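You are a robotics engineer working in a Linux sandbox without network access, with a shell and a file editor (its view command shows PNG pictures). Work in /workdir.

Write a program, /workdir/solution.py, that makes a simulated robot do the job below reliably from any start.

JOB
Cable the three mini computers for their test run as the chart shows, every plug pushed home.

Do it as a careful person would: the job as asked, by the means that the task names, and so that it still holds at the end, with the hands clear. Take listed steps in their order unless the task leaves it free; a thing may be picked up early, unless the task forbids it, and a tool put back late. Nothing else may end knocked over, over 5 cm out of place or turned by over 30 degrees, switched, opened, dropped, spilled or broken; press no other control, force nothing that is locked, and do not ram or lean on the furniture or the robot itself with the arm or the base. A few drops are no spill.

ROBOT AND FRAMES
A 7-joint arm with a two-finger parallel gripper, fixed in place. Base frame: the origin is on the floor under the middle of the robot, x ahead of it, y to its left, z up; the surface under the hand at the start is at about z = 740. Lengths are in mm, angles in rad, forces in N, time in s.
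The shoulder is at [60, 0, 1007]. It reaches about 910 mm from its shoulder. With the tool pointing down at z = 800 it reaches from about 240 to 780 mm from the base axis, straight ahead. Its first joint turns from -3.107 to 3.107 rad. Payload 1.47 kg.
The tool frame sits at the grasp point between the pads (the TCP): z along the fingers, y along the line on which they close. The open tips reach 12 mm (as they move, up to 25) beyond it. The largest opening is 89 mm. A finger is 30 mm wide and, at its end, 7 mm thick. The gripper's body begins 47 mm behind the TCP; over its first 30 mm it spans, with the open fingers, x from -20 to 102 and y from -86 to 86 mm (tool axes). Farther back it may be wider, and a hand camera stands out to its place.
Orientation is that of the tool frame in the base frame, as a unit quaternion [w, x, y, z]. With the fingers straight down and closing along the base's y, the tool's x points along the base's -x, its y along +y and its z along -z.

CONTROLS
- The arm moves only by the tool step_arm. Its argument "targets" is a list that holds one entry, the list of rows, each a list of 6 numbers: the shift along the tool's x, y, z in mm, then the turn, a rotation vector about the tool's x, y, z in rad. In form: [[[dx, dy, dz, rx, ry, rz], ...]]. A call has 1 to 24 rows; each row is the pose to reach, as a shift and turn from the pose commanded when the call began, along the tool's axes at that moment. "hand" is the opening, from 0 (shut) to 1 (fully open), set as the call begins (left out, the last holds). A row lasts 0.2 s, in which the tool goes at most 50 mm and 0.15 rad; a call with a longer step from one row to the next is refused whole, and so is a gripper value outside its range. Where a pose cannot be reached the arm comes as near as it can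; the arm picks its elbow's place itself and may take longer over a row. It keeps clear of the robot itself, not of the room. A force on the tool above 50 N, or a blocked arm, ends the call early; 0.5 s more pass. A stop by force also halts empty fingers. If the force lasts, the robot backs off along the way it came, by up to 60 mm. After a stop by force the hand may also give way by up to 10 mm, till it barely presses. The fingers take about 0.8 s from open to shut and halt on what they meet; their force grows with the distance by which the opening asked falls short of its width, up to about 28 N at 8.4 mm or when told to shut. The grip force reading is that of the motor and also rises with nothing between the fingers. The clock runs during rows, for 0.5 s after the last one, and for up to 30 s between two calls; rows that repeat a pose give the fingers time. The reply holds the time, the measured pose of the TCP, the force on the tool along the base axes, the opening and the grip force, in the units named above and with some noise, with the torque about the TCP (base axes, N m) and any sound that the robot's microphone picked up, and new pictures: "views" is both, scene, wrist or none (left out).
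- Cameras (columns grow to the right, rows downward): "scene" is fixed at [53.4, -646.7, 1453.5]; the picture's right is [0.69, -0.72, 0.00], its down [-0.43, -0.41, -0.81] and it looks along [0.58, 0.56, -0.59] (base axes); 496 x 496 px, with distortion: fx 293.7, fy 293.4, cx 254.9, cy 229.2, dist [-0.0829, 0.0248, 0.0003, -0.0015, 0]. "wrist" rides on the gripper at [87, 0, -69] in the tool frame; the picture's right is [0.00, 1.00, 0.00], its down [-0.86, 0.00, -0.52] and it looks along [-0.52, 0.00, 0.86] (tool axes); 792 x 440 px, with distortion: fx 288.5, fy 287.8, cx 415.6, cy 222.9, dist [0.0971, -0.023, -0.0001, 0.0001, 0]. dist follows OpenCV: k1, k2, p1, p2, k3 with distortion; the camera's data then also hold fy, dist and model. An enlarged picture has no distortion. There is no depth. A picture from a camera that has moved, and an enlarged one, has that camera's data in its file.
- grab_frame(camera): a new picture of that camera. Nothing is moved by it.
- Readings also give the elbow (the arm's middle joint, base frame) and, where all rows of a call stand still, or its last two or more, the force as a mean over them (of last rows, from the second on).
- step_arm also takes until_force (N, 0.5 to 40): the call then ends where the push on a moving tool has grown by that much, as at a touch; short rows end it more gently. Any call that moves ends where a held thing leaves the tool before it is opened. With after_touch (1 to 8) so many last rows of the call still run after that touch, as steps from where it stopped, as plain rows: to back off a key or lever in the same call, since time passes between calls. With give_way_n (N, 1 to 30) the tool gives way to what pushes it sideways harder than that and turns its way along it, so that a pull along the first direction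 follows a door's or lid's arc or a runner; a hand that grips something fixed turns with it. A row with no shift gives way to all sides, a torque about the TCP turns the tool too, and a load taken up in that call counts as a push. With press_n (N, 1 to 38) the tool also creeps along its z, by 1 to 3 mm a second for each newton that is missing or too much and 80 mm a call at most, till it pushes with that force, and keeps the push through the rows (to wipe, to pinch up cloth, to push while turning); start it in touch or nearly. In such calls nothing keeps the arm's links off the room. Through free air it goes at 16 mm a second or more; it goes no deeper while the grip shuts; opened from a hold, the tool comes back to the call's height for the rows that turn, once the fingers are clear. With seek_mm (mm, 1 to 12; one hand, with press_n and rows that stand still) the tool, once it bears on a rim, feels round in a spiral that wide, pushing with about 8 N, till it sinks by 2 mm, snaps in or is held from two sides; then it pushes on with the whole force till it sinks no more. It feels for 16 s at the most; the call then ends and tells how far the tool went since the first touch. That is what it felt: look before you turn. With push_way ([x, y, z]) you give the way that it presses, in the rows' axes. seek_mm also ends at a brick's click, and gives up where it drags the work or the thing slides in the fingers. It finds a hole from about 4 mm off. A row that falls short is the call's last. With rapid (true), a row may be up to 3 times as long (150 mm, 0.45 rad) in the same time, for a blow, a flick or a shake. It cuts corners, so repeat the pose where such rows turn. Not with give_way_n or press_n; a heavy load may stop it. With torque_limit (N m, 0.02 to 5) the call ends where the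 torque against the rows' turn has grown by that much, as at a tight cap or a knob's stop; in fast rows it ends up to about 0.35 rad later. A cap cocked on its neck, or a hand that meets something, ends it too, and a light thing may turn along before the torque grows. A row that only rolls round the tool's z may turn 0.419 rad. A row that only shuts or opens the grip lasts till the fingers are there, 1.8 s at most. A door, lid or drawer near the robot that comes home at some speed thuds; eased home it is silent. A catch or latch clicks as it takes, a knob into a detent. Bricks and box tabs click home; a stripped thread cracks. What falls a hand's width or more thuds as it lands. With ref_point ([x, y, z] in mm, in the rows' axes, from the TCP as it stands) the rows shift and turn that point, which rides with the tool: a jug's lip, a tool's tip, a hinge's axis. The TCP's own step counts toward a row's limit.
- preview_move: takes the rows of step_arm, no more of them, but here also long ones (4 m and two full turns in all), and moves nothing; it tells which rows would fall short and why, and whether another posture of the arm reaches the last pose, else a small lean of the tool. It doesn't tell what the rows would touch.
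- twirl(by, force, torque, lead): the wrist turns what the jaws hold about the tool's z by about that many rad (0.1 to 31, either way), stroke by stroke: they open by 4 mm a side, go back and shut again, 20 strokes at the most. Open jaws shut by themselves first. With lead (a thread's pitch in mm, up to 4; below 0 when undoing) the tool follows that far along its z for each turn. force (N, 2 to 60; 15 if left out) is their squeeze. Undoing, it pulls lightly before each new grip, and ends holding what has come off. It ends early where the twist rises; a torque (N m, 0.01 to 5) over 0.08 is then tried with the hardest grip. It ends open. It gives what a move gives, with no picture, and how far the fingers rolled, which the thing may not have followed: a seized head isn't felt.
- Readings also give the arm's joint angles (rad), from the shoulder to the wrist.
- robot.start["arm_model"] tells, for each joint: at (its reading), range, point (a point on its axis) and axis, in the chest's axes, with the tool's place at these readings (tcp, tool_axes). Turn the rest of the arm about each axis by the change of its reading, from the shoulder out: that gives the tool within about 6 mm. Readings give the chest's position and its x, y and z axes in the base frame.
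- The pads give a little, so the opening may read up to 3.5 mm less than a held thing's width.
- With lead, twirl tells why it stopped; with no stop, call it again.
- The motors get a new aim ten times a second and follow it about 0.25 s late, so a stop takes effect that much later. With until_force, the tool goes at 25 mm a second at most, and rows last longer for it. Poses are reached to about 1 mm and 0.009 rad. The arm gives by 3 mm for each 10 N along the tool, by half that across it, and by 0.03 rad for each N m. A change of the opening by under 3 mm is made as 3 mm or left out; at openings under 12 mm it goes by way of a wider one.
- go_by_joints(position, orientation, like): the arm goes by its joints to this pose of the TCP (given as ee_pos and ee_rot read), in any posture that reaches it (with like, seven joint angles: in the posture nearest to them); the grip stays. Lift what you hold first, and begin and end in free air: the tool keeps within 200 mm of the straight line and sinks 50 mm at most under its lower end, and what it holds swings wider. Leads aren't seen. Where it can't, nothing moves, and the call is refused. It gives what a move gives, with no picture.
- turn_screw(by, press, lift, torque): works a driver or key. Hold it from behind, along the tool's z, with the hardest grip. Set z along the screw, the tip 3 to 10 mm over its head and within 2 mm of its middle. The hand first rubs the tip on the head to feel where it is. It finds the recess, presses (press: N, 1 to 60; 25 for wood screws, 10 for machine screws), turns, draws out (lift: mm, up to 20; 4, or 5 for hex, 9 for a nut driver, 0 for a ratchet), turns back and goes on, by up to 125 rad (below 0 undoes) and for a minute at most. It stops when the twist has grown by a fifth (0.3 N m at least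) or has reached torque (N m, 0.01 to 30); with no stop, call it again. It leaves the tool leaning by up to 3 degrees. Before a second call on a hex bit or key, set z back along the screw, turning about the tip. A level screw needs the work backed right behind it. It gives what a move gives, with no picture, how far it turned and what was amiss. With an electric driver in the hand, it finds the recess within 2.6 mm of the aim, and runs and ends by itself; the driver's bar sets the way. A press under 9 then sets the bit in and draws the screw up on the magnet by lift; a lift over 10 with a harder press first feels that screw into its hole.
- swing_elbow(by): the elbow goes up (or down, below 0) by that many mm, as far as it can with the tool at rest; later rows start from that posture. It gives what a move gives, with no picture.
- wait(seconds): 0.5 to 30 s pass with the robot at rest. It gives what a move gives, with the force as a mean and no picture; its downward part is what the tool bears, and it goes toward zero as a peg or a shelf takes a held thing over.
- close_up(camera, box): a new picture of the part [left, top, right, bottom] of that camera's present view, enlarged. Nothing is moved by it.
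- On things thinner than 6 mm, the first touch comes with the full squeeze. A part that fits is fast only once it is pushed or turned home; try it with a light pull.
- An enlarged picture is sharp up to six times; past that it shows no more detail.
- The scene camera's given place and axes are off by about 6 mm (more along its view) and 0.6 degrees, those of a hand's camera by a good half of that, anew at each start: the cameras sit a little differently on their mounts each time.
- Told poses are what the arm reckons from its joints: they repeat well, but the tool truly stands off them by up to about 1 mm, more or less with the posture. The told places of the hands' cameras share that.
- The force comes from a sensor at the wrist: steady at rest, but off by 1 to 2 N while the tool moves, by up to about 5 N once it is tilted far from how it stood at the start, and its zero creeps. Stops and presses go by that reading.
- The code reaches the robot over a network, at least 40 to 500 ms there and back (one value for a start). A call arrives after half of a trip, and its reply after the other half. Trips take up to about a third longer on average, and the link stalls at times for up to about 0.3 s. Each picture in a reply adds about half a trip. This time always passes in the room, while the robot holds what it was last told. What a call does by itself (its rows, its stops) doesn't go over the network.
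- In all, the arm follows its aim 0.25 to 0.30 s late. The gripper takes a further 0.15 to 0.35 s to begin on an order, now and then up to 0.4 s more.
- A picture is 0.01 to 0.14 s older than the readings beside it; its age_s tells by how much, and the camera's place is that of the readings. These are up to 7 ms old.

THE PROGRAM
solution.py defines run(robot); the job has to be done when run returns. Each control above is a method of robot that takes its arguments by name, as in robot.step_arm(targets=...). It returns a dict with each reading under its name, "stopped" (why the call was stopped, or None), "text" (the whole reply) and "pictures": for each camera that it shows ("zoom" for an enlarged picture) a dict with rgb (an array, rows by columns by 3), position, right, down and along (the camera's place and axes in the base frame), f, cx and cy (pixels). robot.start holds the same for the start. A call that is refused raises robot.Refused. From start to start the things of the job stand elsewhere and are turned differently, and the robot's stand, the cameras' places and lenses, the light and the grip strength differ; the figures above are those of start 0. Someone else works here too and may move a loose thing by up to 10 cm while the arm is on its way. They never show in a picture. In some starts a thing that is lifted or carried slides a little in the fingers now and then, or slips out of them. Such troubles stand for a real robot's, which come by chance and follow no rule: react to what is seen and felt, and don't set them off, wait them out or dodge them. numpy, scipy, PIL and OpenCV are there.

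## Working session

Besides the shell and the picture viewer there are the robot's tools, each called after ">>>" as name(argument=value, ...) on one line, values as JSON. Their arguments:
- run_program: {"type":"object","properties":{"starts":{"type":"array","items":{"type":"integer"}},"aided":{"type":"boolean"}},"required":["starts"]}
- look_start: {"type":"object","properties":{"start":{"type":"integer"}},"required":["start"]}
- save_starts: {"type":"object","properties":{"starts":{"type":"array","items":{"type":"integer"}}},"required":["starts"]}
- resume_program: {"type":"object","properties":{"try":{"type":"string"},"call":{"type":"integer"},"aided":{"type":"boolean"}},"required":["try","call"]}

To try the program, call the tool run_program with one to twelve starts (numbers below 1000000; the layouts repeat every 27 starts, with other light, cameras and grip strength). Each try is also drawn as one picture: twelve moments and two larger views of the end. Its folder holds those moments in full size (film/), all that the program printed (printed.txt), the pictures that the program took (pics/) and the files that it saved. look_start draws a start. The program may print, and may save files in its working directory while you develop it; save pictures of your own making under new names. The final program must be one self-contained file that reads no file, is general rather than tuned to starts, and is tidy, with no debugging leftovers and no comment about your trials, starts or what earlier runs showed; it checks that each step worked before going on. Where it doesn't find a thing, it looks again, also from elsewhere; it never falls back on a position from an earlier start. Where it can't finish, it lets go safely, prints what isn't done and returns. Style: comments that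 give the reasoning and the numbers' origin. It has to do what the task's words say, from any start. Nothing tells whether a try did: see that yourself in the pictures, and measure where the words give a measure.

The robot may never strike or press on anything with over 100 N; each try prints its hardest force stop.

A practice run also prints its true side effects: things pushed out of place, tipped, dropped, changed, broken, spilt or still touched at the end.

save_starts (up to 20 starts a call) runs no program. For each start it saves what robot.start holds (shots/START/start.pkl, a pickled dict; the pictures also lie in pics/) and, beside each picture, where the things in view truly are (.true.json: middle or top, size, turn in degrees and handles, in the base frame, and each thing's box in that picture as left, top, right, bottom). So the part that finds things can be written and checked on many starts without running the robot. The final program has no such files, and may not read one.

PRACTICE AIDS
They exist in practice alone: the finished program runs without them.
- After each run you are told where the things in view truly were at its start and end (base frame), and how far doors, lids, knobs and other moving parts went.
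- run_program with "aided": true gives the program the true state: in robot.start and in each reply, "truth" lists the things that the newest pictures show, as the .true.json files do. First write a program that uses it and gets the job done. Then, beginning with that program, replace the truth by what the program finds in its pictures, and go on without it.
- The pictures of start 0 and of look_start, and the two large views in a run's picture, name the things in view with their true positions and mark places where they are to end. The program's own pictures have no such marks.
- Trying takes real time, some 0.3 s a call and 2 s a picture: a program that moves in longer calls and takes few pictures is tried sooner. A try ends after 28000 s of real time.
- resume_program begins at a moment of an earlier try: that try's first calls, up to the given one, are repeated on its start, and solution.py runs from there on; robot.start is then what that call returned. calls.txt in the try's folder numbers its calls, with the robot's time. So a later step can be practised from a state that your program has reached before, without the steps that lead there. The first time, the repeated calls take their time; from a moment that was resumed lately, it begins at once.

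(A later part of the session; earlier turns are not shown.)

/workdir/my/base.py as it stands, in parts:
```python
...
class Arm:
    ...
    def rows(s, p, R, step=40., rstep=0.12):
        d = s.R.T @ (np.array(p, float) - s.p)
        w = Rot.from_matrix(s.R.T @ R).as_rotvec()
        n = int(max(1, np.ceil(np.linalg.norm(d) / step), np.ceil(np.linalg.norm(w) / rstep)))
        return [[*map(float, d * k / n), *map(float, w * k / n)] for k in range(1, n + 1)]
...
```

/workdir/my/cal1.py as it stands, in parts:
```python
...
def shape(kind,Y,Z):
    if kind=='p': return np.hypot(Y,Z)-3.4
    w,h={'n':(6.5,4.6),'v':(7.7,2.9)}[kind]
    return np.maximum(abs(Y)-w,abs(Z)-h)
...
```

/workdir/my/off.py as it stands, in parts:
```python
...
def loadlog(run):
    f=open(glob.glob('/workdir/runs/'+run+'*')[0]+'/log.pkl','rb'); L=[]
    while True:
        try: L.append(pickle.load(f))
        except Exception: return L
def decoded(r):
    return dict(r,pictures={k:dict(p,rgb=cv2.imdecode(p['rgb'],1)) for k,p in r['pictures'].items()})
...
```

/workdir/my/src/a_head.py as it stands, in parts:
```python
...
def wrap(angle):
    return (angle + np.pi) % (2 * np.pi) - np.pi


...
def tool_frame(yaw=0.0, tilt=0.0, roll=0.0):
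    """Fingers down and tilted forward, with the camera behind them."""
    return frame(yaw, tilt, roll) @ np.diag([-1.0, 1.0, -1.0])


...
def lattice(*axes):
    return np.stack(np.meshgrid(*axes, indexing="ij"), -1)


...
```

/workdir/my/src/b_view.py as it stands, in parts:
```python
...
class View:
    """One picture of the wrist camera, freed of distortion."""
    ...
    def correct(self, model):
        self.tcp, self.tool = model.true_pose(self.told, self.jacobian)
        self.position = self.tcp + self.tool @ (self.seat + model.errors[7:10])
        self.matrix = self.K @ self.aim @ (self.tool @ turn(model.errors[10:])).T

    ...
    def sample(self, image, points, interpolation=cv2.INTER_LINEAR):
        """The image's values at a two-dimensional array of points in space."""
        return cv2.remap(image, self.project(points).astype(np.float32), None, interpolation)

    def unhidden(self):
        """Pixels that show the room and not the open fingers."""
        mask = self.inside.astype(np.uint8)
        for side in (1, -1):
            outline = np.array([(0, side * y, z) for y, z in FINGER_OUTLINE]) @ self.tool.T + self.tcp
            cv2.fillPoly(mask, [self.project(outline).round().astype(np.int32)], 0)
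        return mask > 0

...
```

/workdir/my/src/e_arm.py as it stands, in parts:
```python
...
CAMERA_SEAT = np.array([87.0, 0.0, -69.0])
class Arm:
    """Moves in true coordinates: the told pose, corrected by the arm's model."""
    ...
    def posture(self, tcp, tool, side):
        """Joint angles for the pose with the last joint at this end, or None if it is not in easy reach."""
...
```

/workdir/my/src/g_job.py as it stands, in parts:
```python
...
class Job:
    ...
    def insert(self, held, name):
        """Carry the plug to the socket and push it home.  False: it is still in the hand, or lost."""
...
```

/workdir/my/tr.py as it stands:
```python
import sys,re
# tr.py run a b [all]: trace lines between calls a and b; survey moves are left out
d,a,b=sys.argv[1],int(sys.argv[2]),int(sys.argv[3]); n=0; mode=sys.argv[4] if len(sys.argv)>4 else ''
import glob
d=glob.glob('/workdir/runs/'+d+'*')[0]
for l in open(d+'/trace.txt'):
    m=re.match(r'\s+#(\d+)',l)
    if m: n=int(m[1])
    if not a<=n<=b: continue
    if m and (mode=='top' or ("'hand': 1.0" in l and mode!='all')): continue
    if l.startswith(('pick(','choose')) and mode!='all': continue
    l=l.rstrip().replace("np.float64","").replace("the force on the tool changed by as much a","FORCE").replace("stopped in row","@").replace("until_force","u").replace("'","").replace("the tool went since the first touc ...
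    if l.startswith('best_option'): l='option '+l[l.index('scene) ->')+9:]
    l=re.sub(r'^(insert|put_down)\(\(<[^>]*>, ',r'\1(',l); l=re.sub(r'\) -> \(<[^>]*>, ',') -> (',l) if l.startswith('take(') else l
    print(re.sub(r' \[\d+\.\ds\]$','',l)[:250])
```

View /workdir/runs/008_start0/film.png

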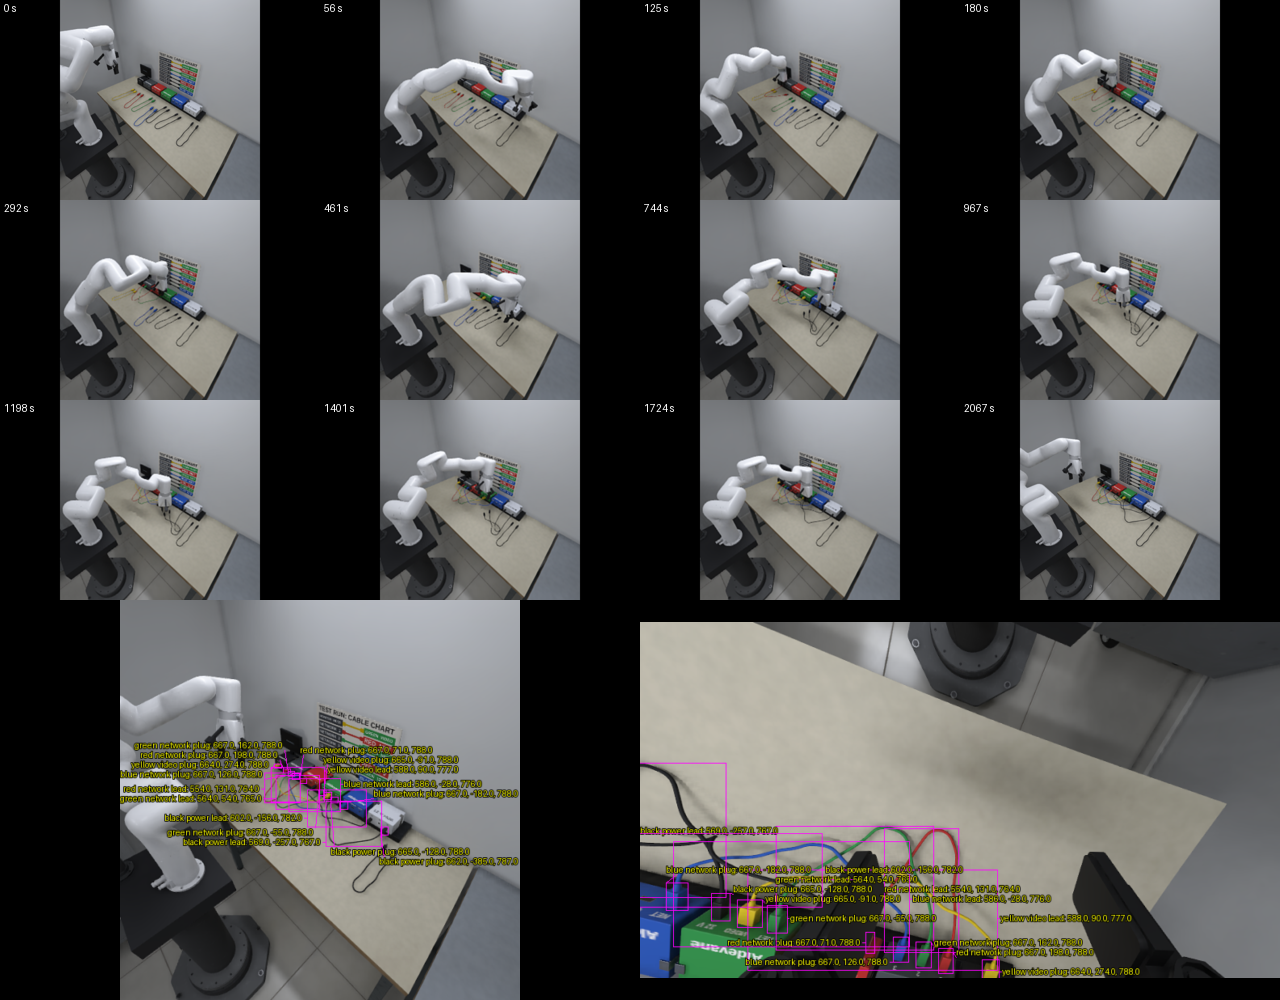

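```bash
cd /workdir/my && python3 tr.py 008 135 345 | grep -v "u: 5.0} .* j7 [-0-9.]* *$" | cut -c1-210 | head -130
```

```text
#137 317s {u: 4} [565.8, 262.5, 765.7] F [-0.2, -0.3, 0.4] op 30.7 j7 -2.129
#138 318s {hand: 0.0} [565.8, 262.4, 765.9] F [-0.2, -0.4, 0.5] op 20.9 j7 -2.129
take(<yellow [573.  260.3 746. ] y-8 p0 r0 s0.93 >, <grasp c1.3 b6 (5, 5) t0.00  e[24.  0.]>) -> ([-6.7 -0.  20.2], -0.00)
#147 334s {} [646.3, 276.8, 807.5] F [0.1, -0.6, 0.1] op 20.9 j7 -2.395
#148 336s {u: 6} [650.3, 276.3, 808.1] F [-0.6, -1.0, 0.4] op 20.9 j7 -2.398 @ 4: FORCE
#149 353s {seek_mm: 4} [655.3, 275.9, 809.9] F [-0.4, -0.1, -0.3] op 20.9 j7 -2.461 @ 10: it sank and bears again, or is held from  went: [4.8, -0.5, 2.1]
#150 355s {u: 24} [657.1, 276.0, 810.1] F [-0.5, -0.5, -0.8] op 20.9 j7 -2.464 @ 7: FORCE
#151 358s {u: 38} [658.5, 275.8, 809.9] F [-14.7, -4.4, 4.6] op 20.9 j7 -2.482  heard: snap
push_home([1. 0. 0.], 3.93) -> True
insert([-6.7 -0.  20.2], -0.00), MONITOR VIDEO) -> True
#152 359s {hand: (0.33)} [658.6, 275.8, 810.0] F [0.1, 0.0, 0.3] op 28.8 j7 -2.48
#154 363s {hand: (0.46)} [664.7, 275.8, 843.7] F [0.2, -0.3, 0.3] op 40.8 j7 -2.496
#155 364s {u: 10.0} [654.2, 276.0, 844.7] F [0.0, -0.1, 0.3] op 40.8 j7 -2.477
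take_stock(4 views, (2), 218.88) -> (scene, (Lead(<yellow [665.4 275.8 787.2] y0 p0 r0 s0.90 MONITOR VIDEO> <yellow [593.4 190.2 746. ] y-37 p0 r-3 s0.86 > n87)))
option  (3.38, <yellow [593.4 190.2 746. ] y-37 p0 r-3 s0.86 >, GREEN VIDEO, -1, <grasp c1.9 b6 (5, 5) t0.16  e[ 0. 36.]>, True)
#162 380s {hand: (0.35)} [574.4, 240.9, 846.2] F [0.1, -0.5, 0.0] op 30.5 j7 -1.635
#167 389s {u: 4} [584.6, 197.0, 766.7] F [-0.1, -0.4, 0.7] op 30.5 j7 -1.611
#168 391s {hand: 0.0} [584.6, 196.6, 767.0] F [-0.8, -1.0, 1.5] op 21.1 j7 -1.611
take(<yellow [593.5 190.3 746. ] y-37 p0 r-3 s0.86 >, <grasp c1.9 b6 (5, 5) t0.16  e[ 0. 36.]>) -> ([-6.6  0.  22.6], 0.16)
#177 418s {} [643.5, -90.1, 807.6] F [0.2, -0.3, 0.3] op 21.1 j7 -2.944
#178 420s {u: 6} [646.1, -89.8, 807.2] F [-0.5, -0.8, 0.1] op 21.1 j7 -2.943 @ 5: FORCE
#179 436s {seek_mm: 4} [656.0, -90.6, 810.1] F [-1.1, 0.1, 0.3] op 21.1 j7 -2.958 @ 10: it sank and bears again, or is held from  went: [7.6, 0.1, 1.6] heard: snap
insert([-6.6  0.  22.6], 0.16), GREEN VIDEO) -> True
#180 438s {hand: (0.33)} [656.1, -90.6, 810.3] F [0.1, -0.5, 0.4] op 28.8 j7 -2.958
take_stock(4 views, (6), -291.89) -> (scene, (Lead(<black [ 623.3 -415.6  746. ] y1 p0 r1 s0.91 > <black [ 623.8 -457.2  746. ] y2 p0 r2 s0.88 > n79), Lead(<black [ 614.1 -152.   746. ] y-14 p0 r0 s0.86 > <blac
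take_stock(8 views, (6), -172.39) -> (scene, (Lead(<black [ 614.6 -151.8  746. ] y-14 p0 r-2 s0.91 > <black [ 605.  -192.4  746. ] y-13 p0 r1 s0.94 > n79), Lead(<black [ 623.4 -415.6  746. ] y2 p0 r0 s0.94 > <b
option  (1.03, <black [ 605.  -192.4  746. ] y-13 p0 r1 s0.94 >, HUB C, 1, <grasp c0.0 b6 (5, 5) t0.00  e[0. 0.]>, True)
#191 464s {} [534.2, -376.2, 899.9] F [0.0, -0.5, 0.9] op 88.8 j7 -3.044
#193 474s go_b {} [379.8, -80.1, 999.5] F [0.2, -0.5, 0.4] op 88.8 j7 2.934
take_side(1) -> None
#195 479s {hand: (0.25)} [598.9, -190.0, 845.2] F [-0.1, -0.7, 0.0] op 21.6 j7 2.979
#197 485s {u: 4} [597.7, -190.6, 765.6] F [0.0, -0.9, 0.3] op 21.6 j7 2.955
#198 486s {hand: 0.0} [597.5, -190.5, 765.5] F [0.1, -0.6, 0.4] op 12.0 j7 2.955
take(<black [ 604.8 -192.3  746. ] y-13 p-0 r0 s0.95 >, <grasp c0.0 b6 (5, 5) t0.00  e[0. 0.]>) -> ([-7.   0.  19.9], -0.00)
#202 502s {} [646.7, -384.4, 806.3] F [0.1, -0.7, 0.3] op 12.0 j7 2.515
#203 504s {u: 6} [650.9, -385.3, 806.3] F [-0.3, -0.6, 0.6] op 12.0 j7 2.519 @ 5: FORCE
#204 525s {seek_mm: 4} [656.4, -384.9, 808.8] F [-7.4, -7.1, -2.6] op 12.0 j7 2.555  went: [5.4, 0.0, 2.4]
#205 526s {u: 24} [656.4, -385.0, 808.8] F [-8.0, -6.8, -2.9] op 12.0 j7 2.557
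#206 528s {u: 38} [656.5, -384.9, 808.9] F [-10.8, -8.2, -2.1] op 12.0 j7 2.566
push_home([1. 0. 0.], 3.41) -> False
#207 530s {u: 30} [655.6, -384.3, 808.3] F [2.6, -3.3, -1.4] op 12.5 j7 2.587 @ 5: FORCE
#208 531s {u: 5.0} [655.6, -384.5, 808.3] F [-0.2, -1.2, 0.0] op 12.0 j7 2.583 @ 1: FORCE
insert([-7.   0.  19.9], -0.00), HUB C) -> False
free_spot(Lead(<black [ 614.6 -151.8  746. ] y-14 p0 r-2 s0.91 > <black [ 604.8 -192.3  746. ] y-13 p-0 r0 s0.95 > n79), <black [ 604.8 -192.3  746. ] y-13 p-0 r0 s0.95 >, scene, array) -> [-60   0   0]
#209 532s {u: 5.0} [655.6, -384.4, 808.2] F [-0.7, -0.8, 0.6] op 12.0 j7 2.587 @ 1: FORCE
#210 533s {u: 4} [655.6, -384.5, 808.2] F [-0.5, -0.8, 0.6] op 12.0 j7 2.585 @ 1: FORCE
#211 535s {u: 4} [655.6, -384.5, 808.2] F [-0.6, -0.6, 0.7] op 12.0 j7 2.585 @ 2: FORCE
#212 536s {hand: (0.25)} [655.6, -384.5, 808.2] F [-0.2, -0.4, 0.5] op 22.1 j7 2.585
put_down([-7.   0.  19.9], -0.00), [ 545.  -192.4  746. ], -0.34) -> None
take_stock(4 views, (5), -98.35) -> (scene, (Lead(<blue [524.6 -77.3 746.5] y4 p0 r2 s0.91 > <blue [ 528.6 -119.1  746.5] y4 p0 r-3 s0.94 > n78)))
option  (1.78, <blue [ 528.6 -119.1  746.5] y4 p0 r-3 s0.94 >, BLUE NET, 1, <grasp c1.0 b6 (5, 5) t0.00  e[0. 0.]>, True)
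#220 555s {hand: (0.28)} [520.4, -119.8, 845.5] F [-0.1, -0.4, 0.7] op 25.2 j7 2.183
#224 563s {u: 4} [520.9, -119.7, 765.1] F [0.1, -0.7, 0.3] op 25.2 j7 2.101
#225 564s {hand: 0.0} [521.1, -119.7, 765.2] F [0.3, -0.6, 0.7] op 14.9 j7 2.101
take(<blue [ 528.5 -118.9  746.5] y5 p0 r-3 s0.93 >, <grasp c1.0 b6 (5, 5) t0.00  e[0. 0.]>) -> ([-6.4 -0.  19.3], 0.00)
#231 580s {} [642.5, -182.2, 805.5] F [0.2, -0.4, 0.6] op 14.9 j7 2.304
#232 581s {u: 6} [648.7, -182.9, 806.6] F [1.5, -0.2, 1.7] op 14.9 j7 2.311 @ 4: FORCE
#233 599s {seek_mm: 4} [656.5, -182.2, 808.0] F [-4.6, -8.5, 3.1] op 14.9 j7 2.382  went: [4.9, 0.7, 1.4]
#234 601s {u: 24} [659.1, -182.1, 807.8] F [-17.1, -5.5, 6.1] op 15.1 j7 2.4
#235 603s {u: 38} [661.6, -182.4, 806.4] F [-28.5, -2.2, 8.7] op 15.1 j7 2.407  heard: snap
push_home([1. 0. 0.], 3.08) -> True
insert([-6.4 -0.  19.3], 0.00), BLUE NET) -> True
#236 605s {hand: (0.26)} [661.6, -182.4, 806.4] F [-0.1, -0.6, 0.4] op 22.8 j7 2.403
#237 607s {u: 5.0} [665.7, -177.8, 825.7] F [-4.4, 0.8, 3.7] op 22.8 j7 2.402 @ 1: FORCE
#238 609s {hand: (0.39)} [665.8, -177.8, 826.1] F [0.2, -0.8, 0.5] op 34.8 j7 2.402
#239 611s {u: 10.0} [663.7, -174.0, 840.4] F [0.0, -0.2, 0.0] op 34.8 j7 2.395
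take_stock(4 views, (5), -77.27) -> (scene, (Lead(<blue [557.  -54.4 746.5] y61 p-0 r3 s0.92 > <blue [ 665.7 -181.7  787. ] y0 p0 r0 s0.90 BLUE NET> n79)))
option  (1.08, <blue [557.  -54.4 746.5] y61 p-0 r3 s0.92 >, NETWORK 3, 1, <grasp c0.0 b6 (5, 5) t0.00  e[0. 0.]>, True)
#246 626s {hand: (0.28)} [552.5, -58.9, 844.5] F [-0.3, -0.6, 0.5] op 25.2 j7 1.468
#250 634s {u: 4} [553.1, -60.3, 765.0] F [-0.1, -0.7, 0.7] op 25.2 j7 1.377 @ 6: FORCE
#251 635s {hand: 0.0} [553.1, -60.2, 765.1] F [0.0, -0.4, 0.8] op 14.9 j7 1.379
take(<blue [557.1 -54.5 746.5] y60 p0 r5 s0.94 >, <grasp c0.0 b6 (5, 5) t0.00  e[0. 0.]>) -> ([-6.   0.  19.3], -0.00)
#258 654s {} [642.5, 126.1, 805.8] F [-0.3, -0.6, 0.2] op 15.1 j7 2.808
#259 656s {u: 6} [649.7, 126.4, 806.6] F [1.4, -0.4, 1.9] op 15.1 j7 2.813 @ 5: FORCE
#260 663s {seek_mm: 4} [660.6, 126.2, 807.5] F [0.0, 0.2, 0.8] op 15.1 j7 2.84 @ 10: it sank and bears again, or is held from  went: [6.5, 0.0, 1.0] heard: snap
insert([-6.   0.  19.3], -0.00), NETWORK 3) -> True
#261 664s {hand: (0.26)} [660.6, 126.2, 807.5] F [0.1, -0.3, 0.4] op 22.8 j7 2.84
take_stock(4 views, (6), -292.29) -> (scene, (Lead(<black [ 617.1 -271.7  746. ] y-16 p0 r-2 s0.93 > <black [ 605.4 -312.   746. ] y-16 p0 r-2 s0.91 > n78), Lead(<black [ 624.4 -415.   746. ] y2 p0 r-1 s0.84 > 
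option  (0.41, <black [ 605.4 -312.   746. ] y-16 p0 r-2 s0.91 >, HUB B, 1, <grasp c0.0 b6 (5, 5) t0.00  e[0. 0.]>, True)
#269 681s {hand: (0.25)} [598.8, -311.6, 845.2] F [0.1, -0.4, 0.3] op 22.1 j7 2.292
#271 687s {u: 4} [598.4, -310.5, 765.2] F [-0.6, -0.2, 1.9] op 22.1 j7 2.283
#272 688s {hand: 0.0} [598.4, -310.6, 765.3] F [0.5, -0.6, 0.3] op 12.0 j7 2.281
take(<black [ 605.4 -312.   746. ] y-16 p0 r-3 s0.93 >, <grasp c0.0 b6 (5, 5) t0.00  e[0. 0.]>) -> ([-6.4 -0.  19.7], 0.00)
insert([-6.4 -0.  19.7], 0.00), HUB B) -> False
free_spot(Lead(<black [ 617.1 -271.7  746. ] y-16 p0 r-2 s0.93 > <black [ 605.4 -312.   746. ] y-16 p0 r-3 s0.93 > n78), <black [ 605.4 -312.   746. ] y-16 p0 r-3 s0.93 >, scene, array) -> [-100  100    0]
#277 708s {u: 4} [499.0, -210.1, 775.7] F [0.2, -0.5, 0.3] op 12.0 j7 2.264
#278 709s {u: 4} [498.5, -210.0, 766.2] F [0.3, -0.6, 0.1] op 12.0 j7 2.264
#279 711s {hand: (0.25)} [498.5, -209.9, 766.2] F [0.4, -0.6, 0.1] op 22.1 j7 2.264
put_down([-6.4 -0.  19.7], 0.00), [ 505.4 -212.   746. ], -0.40) -> None
take_stock(4 views, (6), -268.30) -> (scene, (Lead(<black [ 609.5 -201.9  746. ] y36 p-0 r2 s0.95 > <black [ 604.6 -266.2  746. ] y-1 p0 r0 s0.92 > n80)))
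option  (0.44, <black [ 604.6 -266.2  746. ] y-1 p0 r0 s0.92 >, HUB A, 1, <grasp c0.0 b6 (5, 5) t0.00  e[0. 0.]>, True)
#287 729s {hand: (0.25)} [597.0, -266.9, 845.6] F [0.2, -0.1, 0.1] op 22.3 j7 2.058
#290 736s {u: 4} [597.5, -266.6, 765.4] F [0.0, -0.7, 0.6] op 22.3 j7 2.044
#291 737s {hand: 0.0} [597.6, -266.5, 765.4] F [-0.1, -0.5, 0.5] op 12.0 j7 2.044
take(<black [ 604.5 -266.1  746. ] y-1 p-0 r-1 s0.94 >, <grasp c0.0 b6 (5, 5) t0.00  e[0. 0.]>) -> ([-6.  -0.  19.8], 0.00)
#295 748s {} [646.7, -313.8, 806.7] F [0.4, -0.2, 0.1] op 12.0 j7 2.154
#296 750s {u: 6} [652.5, -314.2, 806.2] F [-0.1, -1.0, -0.2] op 12.0 j7 2.166 @ 6: FORCE
#297 768s {seek_mm: 4} [656.6, -314.2, 807.8] F [0.1, -6.1, 0.2] op 12.0 j7 2.211  went: [3.8, -0.1, 1.3]
#298 769s {u: 24} [656.6, -314.1, 808.0] F [-3.0, -5.6, 1.2] op 12.0 j7 2.21
#299 771s {u: 38} [656.7, -313.9, 808.1] F [-10.2, -7.4, 1.5] op 12.0 j7 2.21
push_home([1. 0. 0.], 3.56) -> False
#300 773s {u: 30} [645.1, -306.5, 805.6] F [0.4, -0.7, -0.2] op 12.0 j7 2.143
insert([-6.  -0.  19.8], 0.00), HUB A) -> False
free_spot(Lead(<black [ 609.5 -201.9  746. ] y36 p-0 r2 s0.95 > <black [ 604.5 -266.1  746. ] y-1 p-0 r-1 s0.94 > n80), <black [ 604.5 -266.1  746. ] y-1 p-0 r-1 s0.94 >, scene, array) -> [-40 -40   0]
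#303 783s {u: 4} [559.1, -304.0, 774.4] F [-0.1, -0.6, -0.1] op 12.0 j7 2.396
#304 784s {u: 4} [559.4, -304.6, 766.5] F [0.1, -0.6, 0.3] op 12.0 j7 2.396
#305 786s {hand: (0.25)} [559.5, -304.5, 766.7] F [0.2, -0.6, 0.5] op 22.1 j7 2.396
put_down([-6.  -0.  19.8], 0.00), [ 564.6 -306.2  746. ], -0.50) -> None
take_stock(4 views, (6), -254.29) -> (scene, (Lead(<black [ 540.4 -213.2  746. ] y2 p0 r-0 s0.94 > <black [ 567.1 -304.3  746. ] y-23 p-0 r-1 s0.95 > n78), Lead(<black [ 624.6 -415.1  746. ] y2 p0 r-3 s0.71 > <
option  (0.54, <black [ 567.1 -304.3  746. ] y-23 p-0 r-1 s0.95 >, HUB A, 1, <grasp c0.0 b6 (5, 5) t0.00  e[0. 0.]>, True)
#313 805s {hand: (0.25)} [560.3, -302.4, 844.7] F [0.1, -0.6, 0.4] op 21.6 j7 2.332
#316 811s {u: 4} [559.8, -303.2, 765.3] F [0.3, -0.3, 0.6] op 21.6 j7 2.302
#317 813s {hand: 0.0} [559.9, -303.0, 765.2] F [0.4, -0.4, 0.0] op 12.0 j7 2.302
take(<black [ 567.1 -304.3  746. ] y-23 p-0 r-1 s0.94 >, <grasp c0.0 b6 (5, 5) t0.00  e[0. 0.]>) -> ([-6.4  0.  19.6], 0.00)
#324 827s {} [646.5, -313.5, 806.3] F [-0.3, -0.8, 0.5] op 12.0 j7 2.147
#325 829s {u: 6} [651.5, -314.1, 806.3] F [-0.5, -0.5, 0.7] op 12.0 j7 2.169 @ 6: FORCE
#326 846s {seek_mm: 4} [656.2, -312.9, 808.8] F [-9.9, -2.1, 5.3] op 12.0 j7 2.218  went: [4.5, 1.2, 2.2]
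#327 849s {u: 24} [659.8, -313.3, 808.7] F [-20.6, 2.1, 7.8] op 12.0 j7 2.241  heard: snap
push_home([1. 0. 0.], 3.48) -> True
insert([-6.4  0.  19.6], 0.00), HUB A) -> True
#328 850s {hand: (0.22)} [659.8, -313.3, 808.7] F [-0.1, -0.5, 0.2] op 19.9 j7 2.238
#329 853s {u: 5.0} [666.2, -308.8, 839.5] F [-2.1, 0.8, 3.7] op 19.9 j7 2.26 @ 1: FORCE
#330 854s {hand: (0.36)} [666.3, -309.0, 838.6] F [-1.5, 0.3, 3.7] op 31.9 j7 2.253
#331 856s {u: 10.0} [657.1, -309.1, 842.1] F [0.1, -0.2, 0.5] op 31.9 j7 2.22
take_stock(4 views, (6), -213.20) -> (scene, (Lead(<black [ 552.3 -205.5  746. ] y48 p0 r-16 s0.81 > <black [ 665.8 -312.7  786.9] y0 p0 r0 s0.90 HUB A> n2)))
option  (2.60, <black [ 552.3 -205.5  746. ] y48 p0 r-16 s0.81 >, RED 12V, 1, <grasp c1.4 b6 (5, 5) t0.00  e[17. 17.]>, True)
#338 871s {hand: (0.25)} [564.3, -194.2, 844.9] F [0.0, -0.3, 0.5] op 22.1 j7 1.211
#341 878s {u: 4} [547.4, -211.9, 765.3] F [-0.4, -0.3, 0.2] op 22.1 j7 1.133
#342 880s {hand: 0.0} [547.5, -211.8, 765.4] F [-0.3, -0.5, 0.4] op 16.3 j7 1.133
#343 881s {hand: (0.25)} [547.5, -211.8, 765.4] F [-0.3, -0.4, 0.2] op 22.1 j7 1.133
```

```bash
cd /workdir/my && cat > exp1.py <<'E'
import numpy as np
from scipy.spatial.transform import Rotation as R
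np.set_printoptions(suppress=True,precision=1,linewidth=200)
def pose(r):
    w,x,y,z=r['ee_rot']; return np.array(r['ee_pos'],float),R.from_quat([x,y,z,w]).as_matrix()
def run(robot):
    out=open('exp.txt','w')
    S={'r':robot.start}; p0,T0=pose(robot.start); S['aim']=(p0,T0)
    print(sorted(robot.start.keys()))
    def log(tag):
        r=S['r']; p,T=pose(r); e=R.from_matrix(T@T0.T).as_rotvec()
        ex=[l[:60] for l in r['text'].splitlines() if l.startswith(('heard','the tool went'))]
        print(tag,'aim',S['aim'][0]-p0,'p',p-p0,'rot',(e*1000).round(),'F',np.array(r['force']),'T',r['torque'],'op',r['opening'],(r['stopped'] or '')[:40],*ex,file=out,flush=True)
        return any('snap' in l for l in ex)
    def go(p,T,n=1,tag='',**k):
        a,A=S['aim']; way=np.r_[(p-a)@A,R.from_matrix(A.T@T).as_rotvec()]
        S['r']=r=robot.step_arm(targets=[np.outer(np.arange(1,n+1)/n,way).tolist()],**k)
        S['aim']=pose(r) if r['stopped'] else (p,T)
        return log(tag)
    X=np.array([1.,0,0]); front=p0+(0,-0.3,2.0)
    def back():
        p,T=pose(S['r']); go(p,T,3,'relax')
        for i in range(8):
            go(S['aim'][0]-3*X,T0,3,'pull')
            if pose(S['r'])[0][0]<p0[0]+4: break
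        go(front-3*X,T0,3,'back'); go(front,T0,2,'front')
    go(front,T0,2,'front')
    print('--- plain',file=out)
    for d in np.arange(3,34,1.5):
        if go(front+d*X,T0,2,'S1') or -S['r']['force'][0]>40: break
    back()
    print('--- corrected',file=out)
    go(front+8*X,T0,6,'S2')
    for i in range(16):
        a,A=S['aim']; p,T=pose(S['r']); F=np.array(S['r']['force'])
        e=R.from_matrix(T0@T.T).as_rotvec()
        if go(a+1.5*X+F*(0,0.05,0.05),R.from_rotvec(0.7*e).as_matrix()@A,2,'S2') or -S['r']['force'][0]>40: break
    back()
    print('--- press',file=out)
    go(front+8*X,T0,6,'S3')
    for f in (10,16,22,30,38):
        S['r']=robot.step_arm(targets=[[[0.0]*6]*6],press_n=f,push_way=(X@T0).tolist())
        if log('press %d'%f): break
    S['r']=robot.step_arm(targets=[[[0.0]*6]*3]); log('still')
    S['r']=robot.step_arm(targets=[[[0.0]*6]*6],give_way_n=1); log('giveway')
    S['r']=robot.step_arm(targets=[[[0.0]*6]*6],press_n=1,push_way=(X@T0).tolist()); log('press 1')
    S['r']=robot.step_arm(targets=[[[0.0]*6]*3],hand=0.26); log('open')
E
cp exp1.py /workdir/solution.py; sed -n 66,72p /workdir/runs/008_start0/calls.txt | cut -c1-200
```

```text
66 164.0 s step_arm
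67 166.4 s step_arm
68 167.4 s step_arm
69 169.2 s step_arm
70 172.9 s step_arm
71 174.9 s step_arm
72 177.3 s step_arm
```

>>> resume_program(try="008_start0", call=68)

```text
start 0: the program ran to its end; ended at 227 s after 43 calls; force stops 0; side effects: none; picture: runs/009_start0/film.png
truly, at the start (base frame, mm): yellow video lead middle [443.0, 257.0, 743.0]; yellow video plug middle [572.0, 260.0, 746.0], turned -98.0 degrees; yellow video plug middle [567.0, 218.0, 746.0], turned -98.0 degrees; red network lead middle [457.0, 114.0, 743.0]; red network plug middle [570.0, 158.0, 746.0], turned -79.0 degrees; red network plug middle [578.0, 117.0, 746.0], turned -79.0 degrees; green network lead middle [483.0, 14.0, 743.0]; green network plug middle [604.0, 23.0, 746.0], turned -96.0 degrees; green network plug middle [600.0, -19.0, 746.0], turned -96.0 degrees; blue network lead middle [409.0, -110.0, 743.0]; blue network plug middle [526.0, -78.0, 746.0], turned -85.0 degrees; blue network plug middle [529.0, -120.0, 746.0], turned -85.0 degrees; black power lead middle [493.0, -159.0, 743.0]; black power plug middle [614.0, -152.0, 746.0], turned -103.0 degrees; black power plug middle [604.0, -193.0, 746.0], turned -103.0 degrees; black power lead middle [497.0, -261.0, 743.0]
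truly, at the end (base frame, mm): yellow video lead middle [443.0, 257.0, 743.0]; yellow video plug middle [572.0, 260.0, 746.0], turned -98.0 degrees; yellow video plug middle [567.0, 218.0, 746.0], turned -98.0 degrees; red network lead middle [553.0, 135.0, 766.0]; red network plug middle [667.0, 198.0, 788.0], turned -89.0 degrees; red network plug middle [667.0, 71.0, 788.0], turned -90.0 degrees; green network lead middle [483.0, 14.0, 743.0]; green network plug middle [604.0, 23.0, 746.0], turned -96.0 degrees; green network plug middle [600.0, -19.0, 746.0], turned -96.0 degrees; blue network lead middle [409.0, -110.0, 743.0]; blue network plug middle [526.0, -78.0, 746.0], turned -85.0 degrees; blue network plug middle [529.0, -120.0, 746.0], turned -85.0 degrees; black power lead middle [493.0, -159.0, 743.0]; black power plug middle [614.0, -152.0, 746.0], turned -103.0 degrees; black power plug middle [604.0, -193.0, 746.0], turned -103.0 degrees; black power lead middle [497.0, -261.0, 743.0]
['arm_model', 'chest axes', 'chest position', 'clock', 'ee_pos', 'ee_rot', 'elbow', 'finger_force', 'force', 'joint angles', "joints allow a turn about the tool's z of", 'mean force', 'opening', 'pictures', 'stopped', 'text', 'torque']
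```

```bash
cat /workdir/runs/009_start0/exp.txt | cut -c1-190
```

```text
front aim [ 0.  -0.3  2. ] p [-0.3 -0.2  2.2] rot [ 0. -2.  0.] F [-0.4 -0.3  0.5] T [0.05, -0.05, -0.02] op 14.9 
--- plain
S1 aim [ 3.  -0.3  2. ] p [ 3.4 -0.5  1.8] rot [0. 0. 2.] F [0.  0.1 0.3] T [-0.01, 0.0, -0.02] op 14.9 
S1 aim [ 4.5 -0.3  2. ] p [ 4.5 -0.5  1. ] rot [0. 0. 2.] F [ 0.2 -0.5 -1.1] T [0.08, 0.03, -0.02] op 14.9 
S1 aim [ 6.  -0.3  2. ] p [ 5.6 -0.7  1.1] rot [ 6. -2. -0.] F [-2.2 -0.2 -0.1] T [0.0, 0.05, -0.03] op 14.9 
S1 aim [ 7.5 -0.3  2. ] p [ 6.  -0.7  1.3] rot [ 6.  2. -0.] F [-2.7 -0.8 -1.2] T [-0.01, 0.11, -0.04] op 14.9 
S1 aim [ 9.  -0.3  2. ] p [ 7.8 -0.9  1.2] rot [ 6.  2. -0.] F [-3.8 -1.  -1.2] T [0.02, 0.12, -0.04] op 14.9 
S1 aim [10.5 -0.3  2. ] p [ 9.1 -0.8  1.1] rot [ 6.  2. -0.] F [-4.4 -1.6 -0.4] T [0.1, 0.1, -0.05] op 14.9 
S1 aim [12.  -0.3  2. ] p [ 9.6 -0.6  1.1] rot [ 6.  4. -0.] F [-6.2 -1.8  0.2] T [0.1, 0.08, -0.06] op 14.9 
S1 aim [13.5 -0.3  2. ] p [10.4 -0.7  1.2] rot [ 6.  4. -0.] F [-8.5 -2.3  1.5] T [0.03, 0.11, -0.08] op 14.9 
S1 aim [15.  -0.3  2. ] p [11.4 -0.8  1.3] rot [ 6.  4. -0.] F [-10.5  -2.3   3.3] T [0.1, 0.08, -0.07] op 14.9 
S1 aim [16.5 -0.3  2. ] p [12.7 -0.6  1.1] rot [ 6.  4. -0.] F [-10.6  -2.5   3.2] T [0.06, 0.1, -0.07] op 14.9 
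S1 aim [18.  -0.3  2. ] p [13.8 -0.5  1.4] rot [ 4.  6. -0.] F [-11.8  -2.6   3.5] T [0.08, 0.12, -0.07] op 14.9 
S1 aim [19.5 -0.3  2. ] p [15.2 -0.7  1.2] rot [ 6.  6. -0.] F [-11.   -2.    2.4] T [0.09, 0.08, -0.06] op 14.9  heard: snap
relax aim [15.2 -0.7  1.2] p [15.1 -0.8  1. ] rot [12.  2. -0.] F [-1.5 -1.  -0.1] T [0.04, 0.05, -0.04] op 14.9 
pull aim [12.2 -0.7  1.2] p [14.9 -0.8  0.9] rot [12. -6. -0.] F [ 6.9 -0.4 -2.6] T [0.1, -0.04, -0.02] op 14.9 
pull aim [ 9.2 -0.7  1.2] p [13.7 -1.   0.9] rot [ 8. -8.  0.] F [11.1  0.2 -4. ] T [0.07, -0.06, -0.01] op 14.9 
pull aim [ 6.2 -0.7  1.2] p [ 9.2 -0.8  1. ] rot [ 6. -4.  0.] F [ 4.7 -0.4 -1.9] T [0.08, -0.01, -0.03] op 14.9 
pull aim [ 3.2 -0.7  1.2] p [ 3.3 -0.9  0.9] rot [ 6.  2. -0.] F [ 0.1 -0.2  0.6] T [0.03, 0.01, -0.02] op 14.9  heard: pop
back aim [-3.  -0.3  2. ] p [-2.9 -0.7  1.3] rot [ 6.  2. -2.] F [-0.1 -0.7  0.2] T [0.11, -0.01, -0.02] op 14.9 
front aim [ 0.  -0.3  2. ] p [ 0.  -0.8  1.4] rot [ 6.  2. -0.] F [-0.1 -0.3  0.3] T [0.04, -0.01, -0.02] op 14.9 
--- corrected
S2 aim [ 8.  -0.3  2. ] p [ 7.3 -0.9  1.2] rot [ 6.  4. -0.] F [-4.2 -1.   1.1] T [0.03, 0.04, -0.05] op 14.9 
S2 aim [ 9.5 -0.3  2.1] p [ 8.6 -0.6  1.3] rot [-0.  4. -0.] F [-3.2 -1.  -0.6] T [0.07, 0.08, -0.03] op 14.9 
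S2 aim [11.  -0.4  2. ] p [ 9.5 -0.4  1.3] rot [-0.  4. -0.] F [-5.  -1.2  0.4] T [0.09, 0.11, -0.04] op 14.9 
S2 aim [12.5 -0.5  2. ] p [ 9.7 -0.4  1.1] rot [-2. -2. -2.] F [-6.3 -0.9  0.8] T [0.04, 0.1, -0.04] op 14.9 
S2 aim [14.  -0.5  2.1] p [10.8 -0.7  1.1] rot [ 2.  2. -2.] F [-9.2 -1.3  1.6] T [0.04, 0.06, -0.05] op 14.9 
S2 aim [15.5 -0.6  2.2] p [11.9 -0.6  1.1] rot [-0.  2. -0.] F [-9.8 -1.4  1.8] T [0.04, 0.13, -0.06] op 14.9 
S2 aim [17.  -0.6  2.3] p [11.9 -0.7  1.1] rot [-0.  2.  2.] F [-12.5  -0.8   3. ] T [0.02, 0.16, -0.04] op 14.9 
S2 aim [18.5 -0.7  2.4] p [14.2 -0.7  1.1] rot [-0.  2.  2.] F [-10.1  -0.2   1.7] T [0.0, 0.14, -0.03] op 14.9 
S2 aim [20.  -0.7  2.5] p [15.2 -0.8  0.9] rot [0. 0. 4.] F [-12.3  -0.3   2.9] T [-0.03, 0.17, -0.04] op 14.9  heard: snap
relax aim [15.2 -0.8  0.9] p [15.2 -0.9  0.9] rot [ 4. -2.  4.] F [-2.9  0.1  0.5] T [0.02, 0.08, -0.02] op 14.9 
pull aim [12.2 -0.8  0.9] p [15.  -0.9  0.7] rot [  4. -10.   2.] F [ 7.2  0.9 -3. ] T [0.03, 0.0, 0.01] op 14.9 
pull aim [ 9.2 -0.8  0.9] p [13.7 -1.   0.7] rot [  4. -12.   4.] F [ 9.9  1.6 -4.1] T [0.02, -0.04, 0.03] op 14.9 
pull aim [ 6.2 -0.8  0.9] p [11.  -1.3  0.6] rot [  4. -12.   2.] F [10.   0.5 -4. ] T [0.12, 0.01, 0.02] op 14.9 
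pull aim [ 3.2 -0.8  0.9] p [ 3.3 -1.5  1.1] rot [ 2. -4.  2.] F [ 0.4 -0.4  0. ] T [0.05, 0.06, -0.01] op 14.9  heard: pop
back aim [-3.  -0.3  2. ] p [-3.  -1.2  2.5] rot [ 2. -4.  2.] F [ 0.3 -0.1  0.1] T [0.02, 0.04, -0.02] op 14.9 
front aim [ 0.  -0.3  2. ] p [ 0.3 -1.   2. ] rot [ 2. -4.  2.] F [-0.1  0.2  0. ] T [-0.03, -0.01, -0.02] op 14.9 
--- press
S3 aim [ 8.  -0.3  2. ] p [ 6.9 -0.6  1.3] rot [2. 2. 2.] F [-3.1 -0.4  0.1] T [0.05, 0.08, -0.02] op 14.9 
press 10 aim [ 8.  -0.3  2. ] p [11.5 -0.7  1.3] rot [2. 4. 2.] F [-10.   -1.1   3.7] T [0.0, 0.11, -0.04] op 14.9 
press 16 aim [ 8.  -0.3  2. ] p [16.2 -0.6  1.4] rot [-0.  6.  4.] F [-12.6  -1.4   4.8] T [0.04, 0.07, -0.05] op 14.9  heard: snap
still aim [ 8.  -0.3  2. ] p [16.2 -0.6  1.4] rot [-0.  6.  4.] F [-12.3  -1.1   4.6] T [0.01, 0.06, -0.08] op 14.9 
giveway aim [ 8.  -0.3  2. ] p [16.2 -0.6  1.4] rot [-0.  4.  2.] F [-12.4  -1.1   4.6] T [0.01, 0.03, -0.1] op 14.9 
press 1 aim [ 8.  -0.3  2. ] p [16.1 -0.6  1.3] rot [ 2. -2.  2.] F [ 0.1 -0.7 -2.9] T [0.09, 0.04, -0.02] op 14.9 
open aim [ 8.  -0.3  2. ] p [16.5 -0.7  1.8] rot [ 2. -2.  2.] F [0.1 0.1 0.8] T [-0.02, 0.02, -0.01] op 22.8 
```

```bash
cd /workdir/my
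cat > cov.py <<'E'
from off import *
L=loadlog('008'); start=L[0][2]; r0=decoded([r for n,k,r in L if 'wrist' in r.get('pictures',{})][3])
class Rb: pass
rb=Rb(); rb.start=start
arm=Arm(rb); V0=View(r0,arm.model); hid=V0.unhidden().astype(np.uint8)
def view_at(tcp,tool):
    import copy; v=copy.copy(V0); v.told=(tcp,tool); v.correct(arm.model); return v
def pose(x,y,h,side,face):
    eye=np.array([max(x,face-350),y,740+h]); bearing=np.arctan2(eye[1],eye[0]+70)
    yaw=side*max(0,side*bearing+0.2)
    for tilt in (-0.25,-0.1,0.05,0.2,0.35):
        tool=tool_frame(yaw,tilt); tcp=eye-tool@CAMERA_SEAT
        if arm.posture(tcp,tool,side) is not None: break
    return tcp,tool,tilt
def cover(spots,side,face,y0,z=746):
    g=lattice(np.arange(face,face-400,-4),np.arange(y0+260,y0-260,-4),(z,))[:,:,0]; n=np.zeros(g.shape[:2],int); T=[]
    for x,y,h in spots:
        tcp,tool,t=pose(x,y,h,side,face); v=view_at(tcp,tool); T.append(t)
        n+=(v.sample(hid,g,0)>0)&(np.linalg.norm(g-v.position,axis=-1)<450)
    return n,T
if __name__=='__main__':
    pats={'old':lambda x,y,f:[(x+a,y+b,228) for a,b in((-15,-60),(-65,105),(-190,45),(-135,-115))],
     'A':lambda x,y,f:[(x-15,y-55,228),(x-60,y+95,228),(x-150,y-125,250),(x-130,y+15,228),(f-335,y+110,270),(f-310,y-50,270)],
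     'B':lambda x,y,f:[(x-20,y+50,228),(x-50,y-100,228),(x-120,y+140,250),(x-140,y-15,228),(f-300,y-130,280),(f-340,y+70,280)]}
    C=np.array([(0,0,0),(0,0,160),(0,120,255),(0,220,220),(80,200,80),(200,200,120),(255,255,255)],np.uint8); rows=[]
    for name,p in pats.items():
        row=[]
        for face,x,y in((680,600,100),(680,610,-420),(579,480,250),(579,500,-100),(629,450,0)):
            side=-1 if y>0 else 1; n,T=cover(p(x,y,face),side,face,y); im=cv2.resize(C[np.minimum(n,6)],None,fx=2,fy=2,interpolation=0)
            cv2.circle(im,(130,int((face-x)/2)),5,(255,0,255),2); row.append(im); print(name,face,x,y,T)
        rows.append(np.hstack(row))
    cv2.imwrite('a.png',np.vstack(rows))
E
python3 cov.py
python3 - <<'E'
import sys; sys.path.insert(0,'/workdir/my')
from off import *
L=loadlog('008')
for i,(n,k,r) in enumerate(L):
    if 'joint angles' in r and i%9==0 and i<470:
        j=np.array(r['joint angles']); p=r['ee_pos']; print(i,np.round(p),'j1-b %.2f'%wrap(j[0]-np.arctan2(p[1],p[0])),j.round(1),round(r['elbow'][2]))
E
```

```text
old 680 600 100 [-0.25, -0.25, -0.25, -0.25]
old 680 610 -420 [0.35, -0.25, -0.25, 0.35]
old 579 480 250 [-0.25, -0.25, -0.25, -0.25]
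old 579 500 -100 [-0.25, -0.25, -0.25, -0.25]
old 629 450 0 [-0.25, -0.25, -0.25, -0.25]
A 680 600 100 [-0.25, -0.25, -0.25, -0.25, -0.25, -0.25]
A 680 610 -420 [0.35, -0.25, 0.35, -0.25, -0.25, -0.25]
A 579 480 250 [-0.25, -0.25, -0.25, -0.25, -0.25, -0.25]
A 579 500 -100 [-0.25, -0.25, -0.25, -0.25, -0.25, -0.25]
A 629 450 0 [-0.25, -0.25, -0.25, -0.25, -0.25, -0.25]
B 680 600 100 [-0.25, -0.25, -0.25, -0.25, -0.25, -0.25]
B 680 610 -420 [0.2, 0.35, -0.25, -0.25, 0.05, -0.25]
B 579 480 250 [-0.25, -0.25, -0.25, -0.25, -0.25, -0.25]
B 579 500 -100 [-0.25, -0.25, -0.25, -0.25, -0.25, -0.25]
B 629 450 0 [-0.25, -0.25, -0.25, -0.25, -0.25, -0.25]
0 [ 368.  133. 1085.] j1-b 0.84 [ 1.2 -0.6 -0.6  2.1 -0.3  1.5 -2.4] 1274
9 [624. 159. 902.] j1-b -0.42 [-0.2  0.5  0.7  1.7 -0.9  1.2 -2.1] 1244
18 [ 380.  -80. 1000.] j1-b 0.05 [-0.2 -0.5 -0.1  2.4 -0.   1.2  2.9] 1289
27 [ 615. -304.  878.] j1-b 0.26 [-0.2  1.  -0.5  0.9  0.3  1.6  2.5] 1140
36 [ 380.   80. 1000.] j1-b -0.05 [ 0.2 -0.5  0.1  2.4  0.   1.2 -2.9] 1289
45 [635. 199. 844.] j1-b -0.06 [ 0.2  0.6  0.1  1.6 -0.1  1.  -2.8] 1221
54 [453. 162. 880.] j1-b -0.18 [ 0.2  0.1  0.2  2.1  0.1  1.1 -2.8] 1290
63 [606. 106. 772.] j1-b -0.26 [-0.1  0.6  0.3  1.9 -0.2  0.7 -2.2] 1224
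72 [661.  72. 807.] j1-b -0.29 [-0.2  0.7  0.4  1.5 -0.3  1.1 -2.9] 1190
81 [533. 118. 879.] j1-b -0.78 [-0.6  0.5  0.9  1.8 -0.3  1.3 -2.7] 1247
90 [596.  24. 844.] j1-b -0.72 [-0.7  0.5  0.8  1.9 -0.5  0.9 -2.7] 1246
99 [665. 162. 824.] j1-b -0.48 [-0.2  0.8  0.7  1.4 -0.6  1.1 -2.6] 1171
108 [599. -10. 846.] j1-b -0.59 [-0.6  0.5  0.7  1.9 -0.4  0.9 -2.1] 1251
117 [642. -55. 805.] j1-b -0.60 [-0.7  0.7  0.7  1.7 -0.6  0.9 -2.9] 1202
126 [665. -53. 824.] j1-b -0.52 [-0.6  0.8  0.7  1.5 -0.5  1.1 -2.9] 1186
135 [590. 261. 779.] j1-b -0.53 [-0.1  0.8  0.7  1.7 -0.6  0.9 -2.2] 1187
144 [647. 277. 807.] j1-b -0.42 [-0.   0.9  0.7  1.3 -0.6  1.1 -2.4] 1152
153 [664. 276. 844.] j1-b -0.34 [ 0.1  1.   0.7  1.1 -0.5  1.3 -2.5] 1134
162 [574. 241. 846.] j1-b -0.47 [-0.1  0.5  0.6  1.8 -0.6  0.9 -1.6] 1242
171 [584. 233. 852.] j1-b -0.46 [-0.1  0.5  0.6  1.8 -0.6  0.9 -1.7] 1242
180 [656. -91. 810.] j1-b -0.57 [-0.7  0.7  0.7  1.7 -0.5  0.8 -3. ] 1208
189 [ 486. -113.  878.] j1-b -1.10 [-1.3  0.5  1.2  2.  -0.5  1.3 -2.9] 1257
198 [ 598. -190.  766.] j1-b 0.09 [-0.2  0.6 -0.1  1.8  0.1  0.7  3. ] 1217
207 [ 656. -384.  808.] j1-b -0.03 [-0.6  1.1 -0.   0.7  0.   1.3  2.6] 1083
216 [ 403. -144.  879.] j1-b 0.07 [-0.3 -0.  -0.1  2.3 -0.1  1.1  2.8] 1301
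225 [ 521. -120.  765.] j1-b -2.03 [-2.3 -0.9  1.9  2.1  1.1  1.   2.1] 1178
234 [ 659. -182.  808.] j1-b -2.48 [-2.8 -1.1  2.   1.3  1.   1.4  2.4] 1111
243 [401. -32. 879.] j1-b -1.55 [-1.6 -0.9  1.4  2.3  0.7  1.4  2.4] 1207
252 [553. -60. 843.] j1-b -2.04 [-2.2 -0.6  1.9  2.1  0.7  1.   1.5] 1232
261 [661. 126. 808.] j1-b -2.39 [-2.2 -1.1  2.   1.5  1.   1.3  2.8] 1128
270 [ 598. -311.  781.] j1-b -2.36 [-2.8 -1.5  1.6  1.4  1.4  1.5  2.3] 1037
279 [ 498. -210.  766.] j1-b -1.96 [-2.4 -1.5  1.6  2.1  1.5  1.5  2.3] 1019
288 [ 597. -267.  780.] j1-b -2.29 [-2.7 -1.4  1.7  1.6  1.4  1.5  2. ] 1044
297 [ 657. -314.  808.] j1-b -2.62 [-3.1 -1.4  1.7  1.   1.4  1.6  2.2] 1049
306 [ 559. -304.  845.] j1-b -2.25 [-2.7 -1.5  1.5  1.6  1.4  1.7  2.4] 1047
315 [ 560. -302.  782.] j1-b -2.25 [-2.7 -1.4  1.6  1.6  1.4  1.5  2.3] 1047
324 [ 646. -314.  806.] j1-b -2.52 [-3.  -1.4  1.7  1.2  1.4  1.5  2.1] 1051
333 [ 592. -274.  879.] j1-b -2.46 [-2.9 -1.3  1.6  1.2  1.2  1.8  2.2] 1076
342 [ 548. -212.  765.] j1-b -2.09 [-2.5 -1.3  1.7  1.9  1.4  1.4  1.1] 1065
351 [ 547. -188.  845.] j1-b -2.04 [-2.4 -1.3  1.5  1.9  1.3  1.5  1.2] 1090
360 [ 547. -212.  874.] j1-b -2.07 [-2.4 -1.3  1.5  1.8  1.3  1.6  1.2] 1100
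369 [ 548. -210.  780.] j1-b -2.08 [-2.4 -1.3  1.7  1.9  1.4  1.4  1.1] 1070
378 [ 431. -248.  879.] j1-b -1.95 [-2.5 -1.3  1.4  2.   1.1  1.7  1.8] 1080
387 [ 548. -210.  844.] j1-b -2.07 [-2.4 -1.3  1.5  1.9  1.3  1.5  1.1] 1089
396 [ 548. -209.  780.] j1-b -2.08 [-2.4 -1.3  1.7  1.9  1.4  1.4  1.1] 1070
405 [ 430. -248.  879.] j1-b -1.95 [-2.5 -1.3  1.4  2.   1.1  1.7  1.8] 1080
414 [ 547. -210.  765.] j1-b -2.08 [-2.4 -1.4  1.7  1.9  1.4  1.4  1.1] 1054
423 [ 574. -183.  845.] j1-b -2.11 [-2.4 -1.3  1.6  1.8  1.3  1.5  1.2] 1097
432 [ 548. -209.  875.] j1-b -2.07 [-2.4 -1.2  1.5  1.8  1.2  1.5  1.2] 1112
441 [ 548. -209.  781.] j1-b -2.08 [-2.4 -1.4  1.7  1.9  1.4  1.4  1.1] 1063
450 [ 429. -158.  879.] j1-b -1.85 [-2.2 -1.4  1.4  2.1  1.1  1.7  1.9] 1074
459 [ 548. -208.  765.] j1-b -2.09 [-2.5 -1.3  1.7  1.9  1.4  1.4  1.1] 1069
468 [ 548. -184.  780.] j1-b -2.05 [-2.4 -1.3  1.7  1.9  1.4  1.4  1.1] 1069
```

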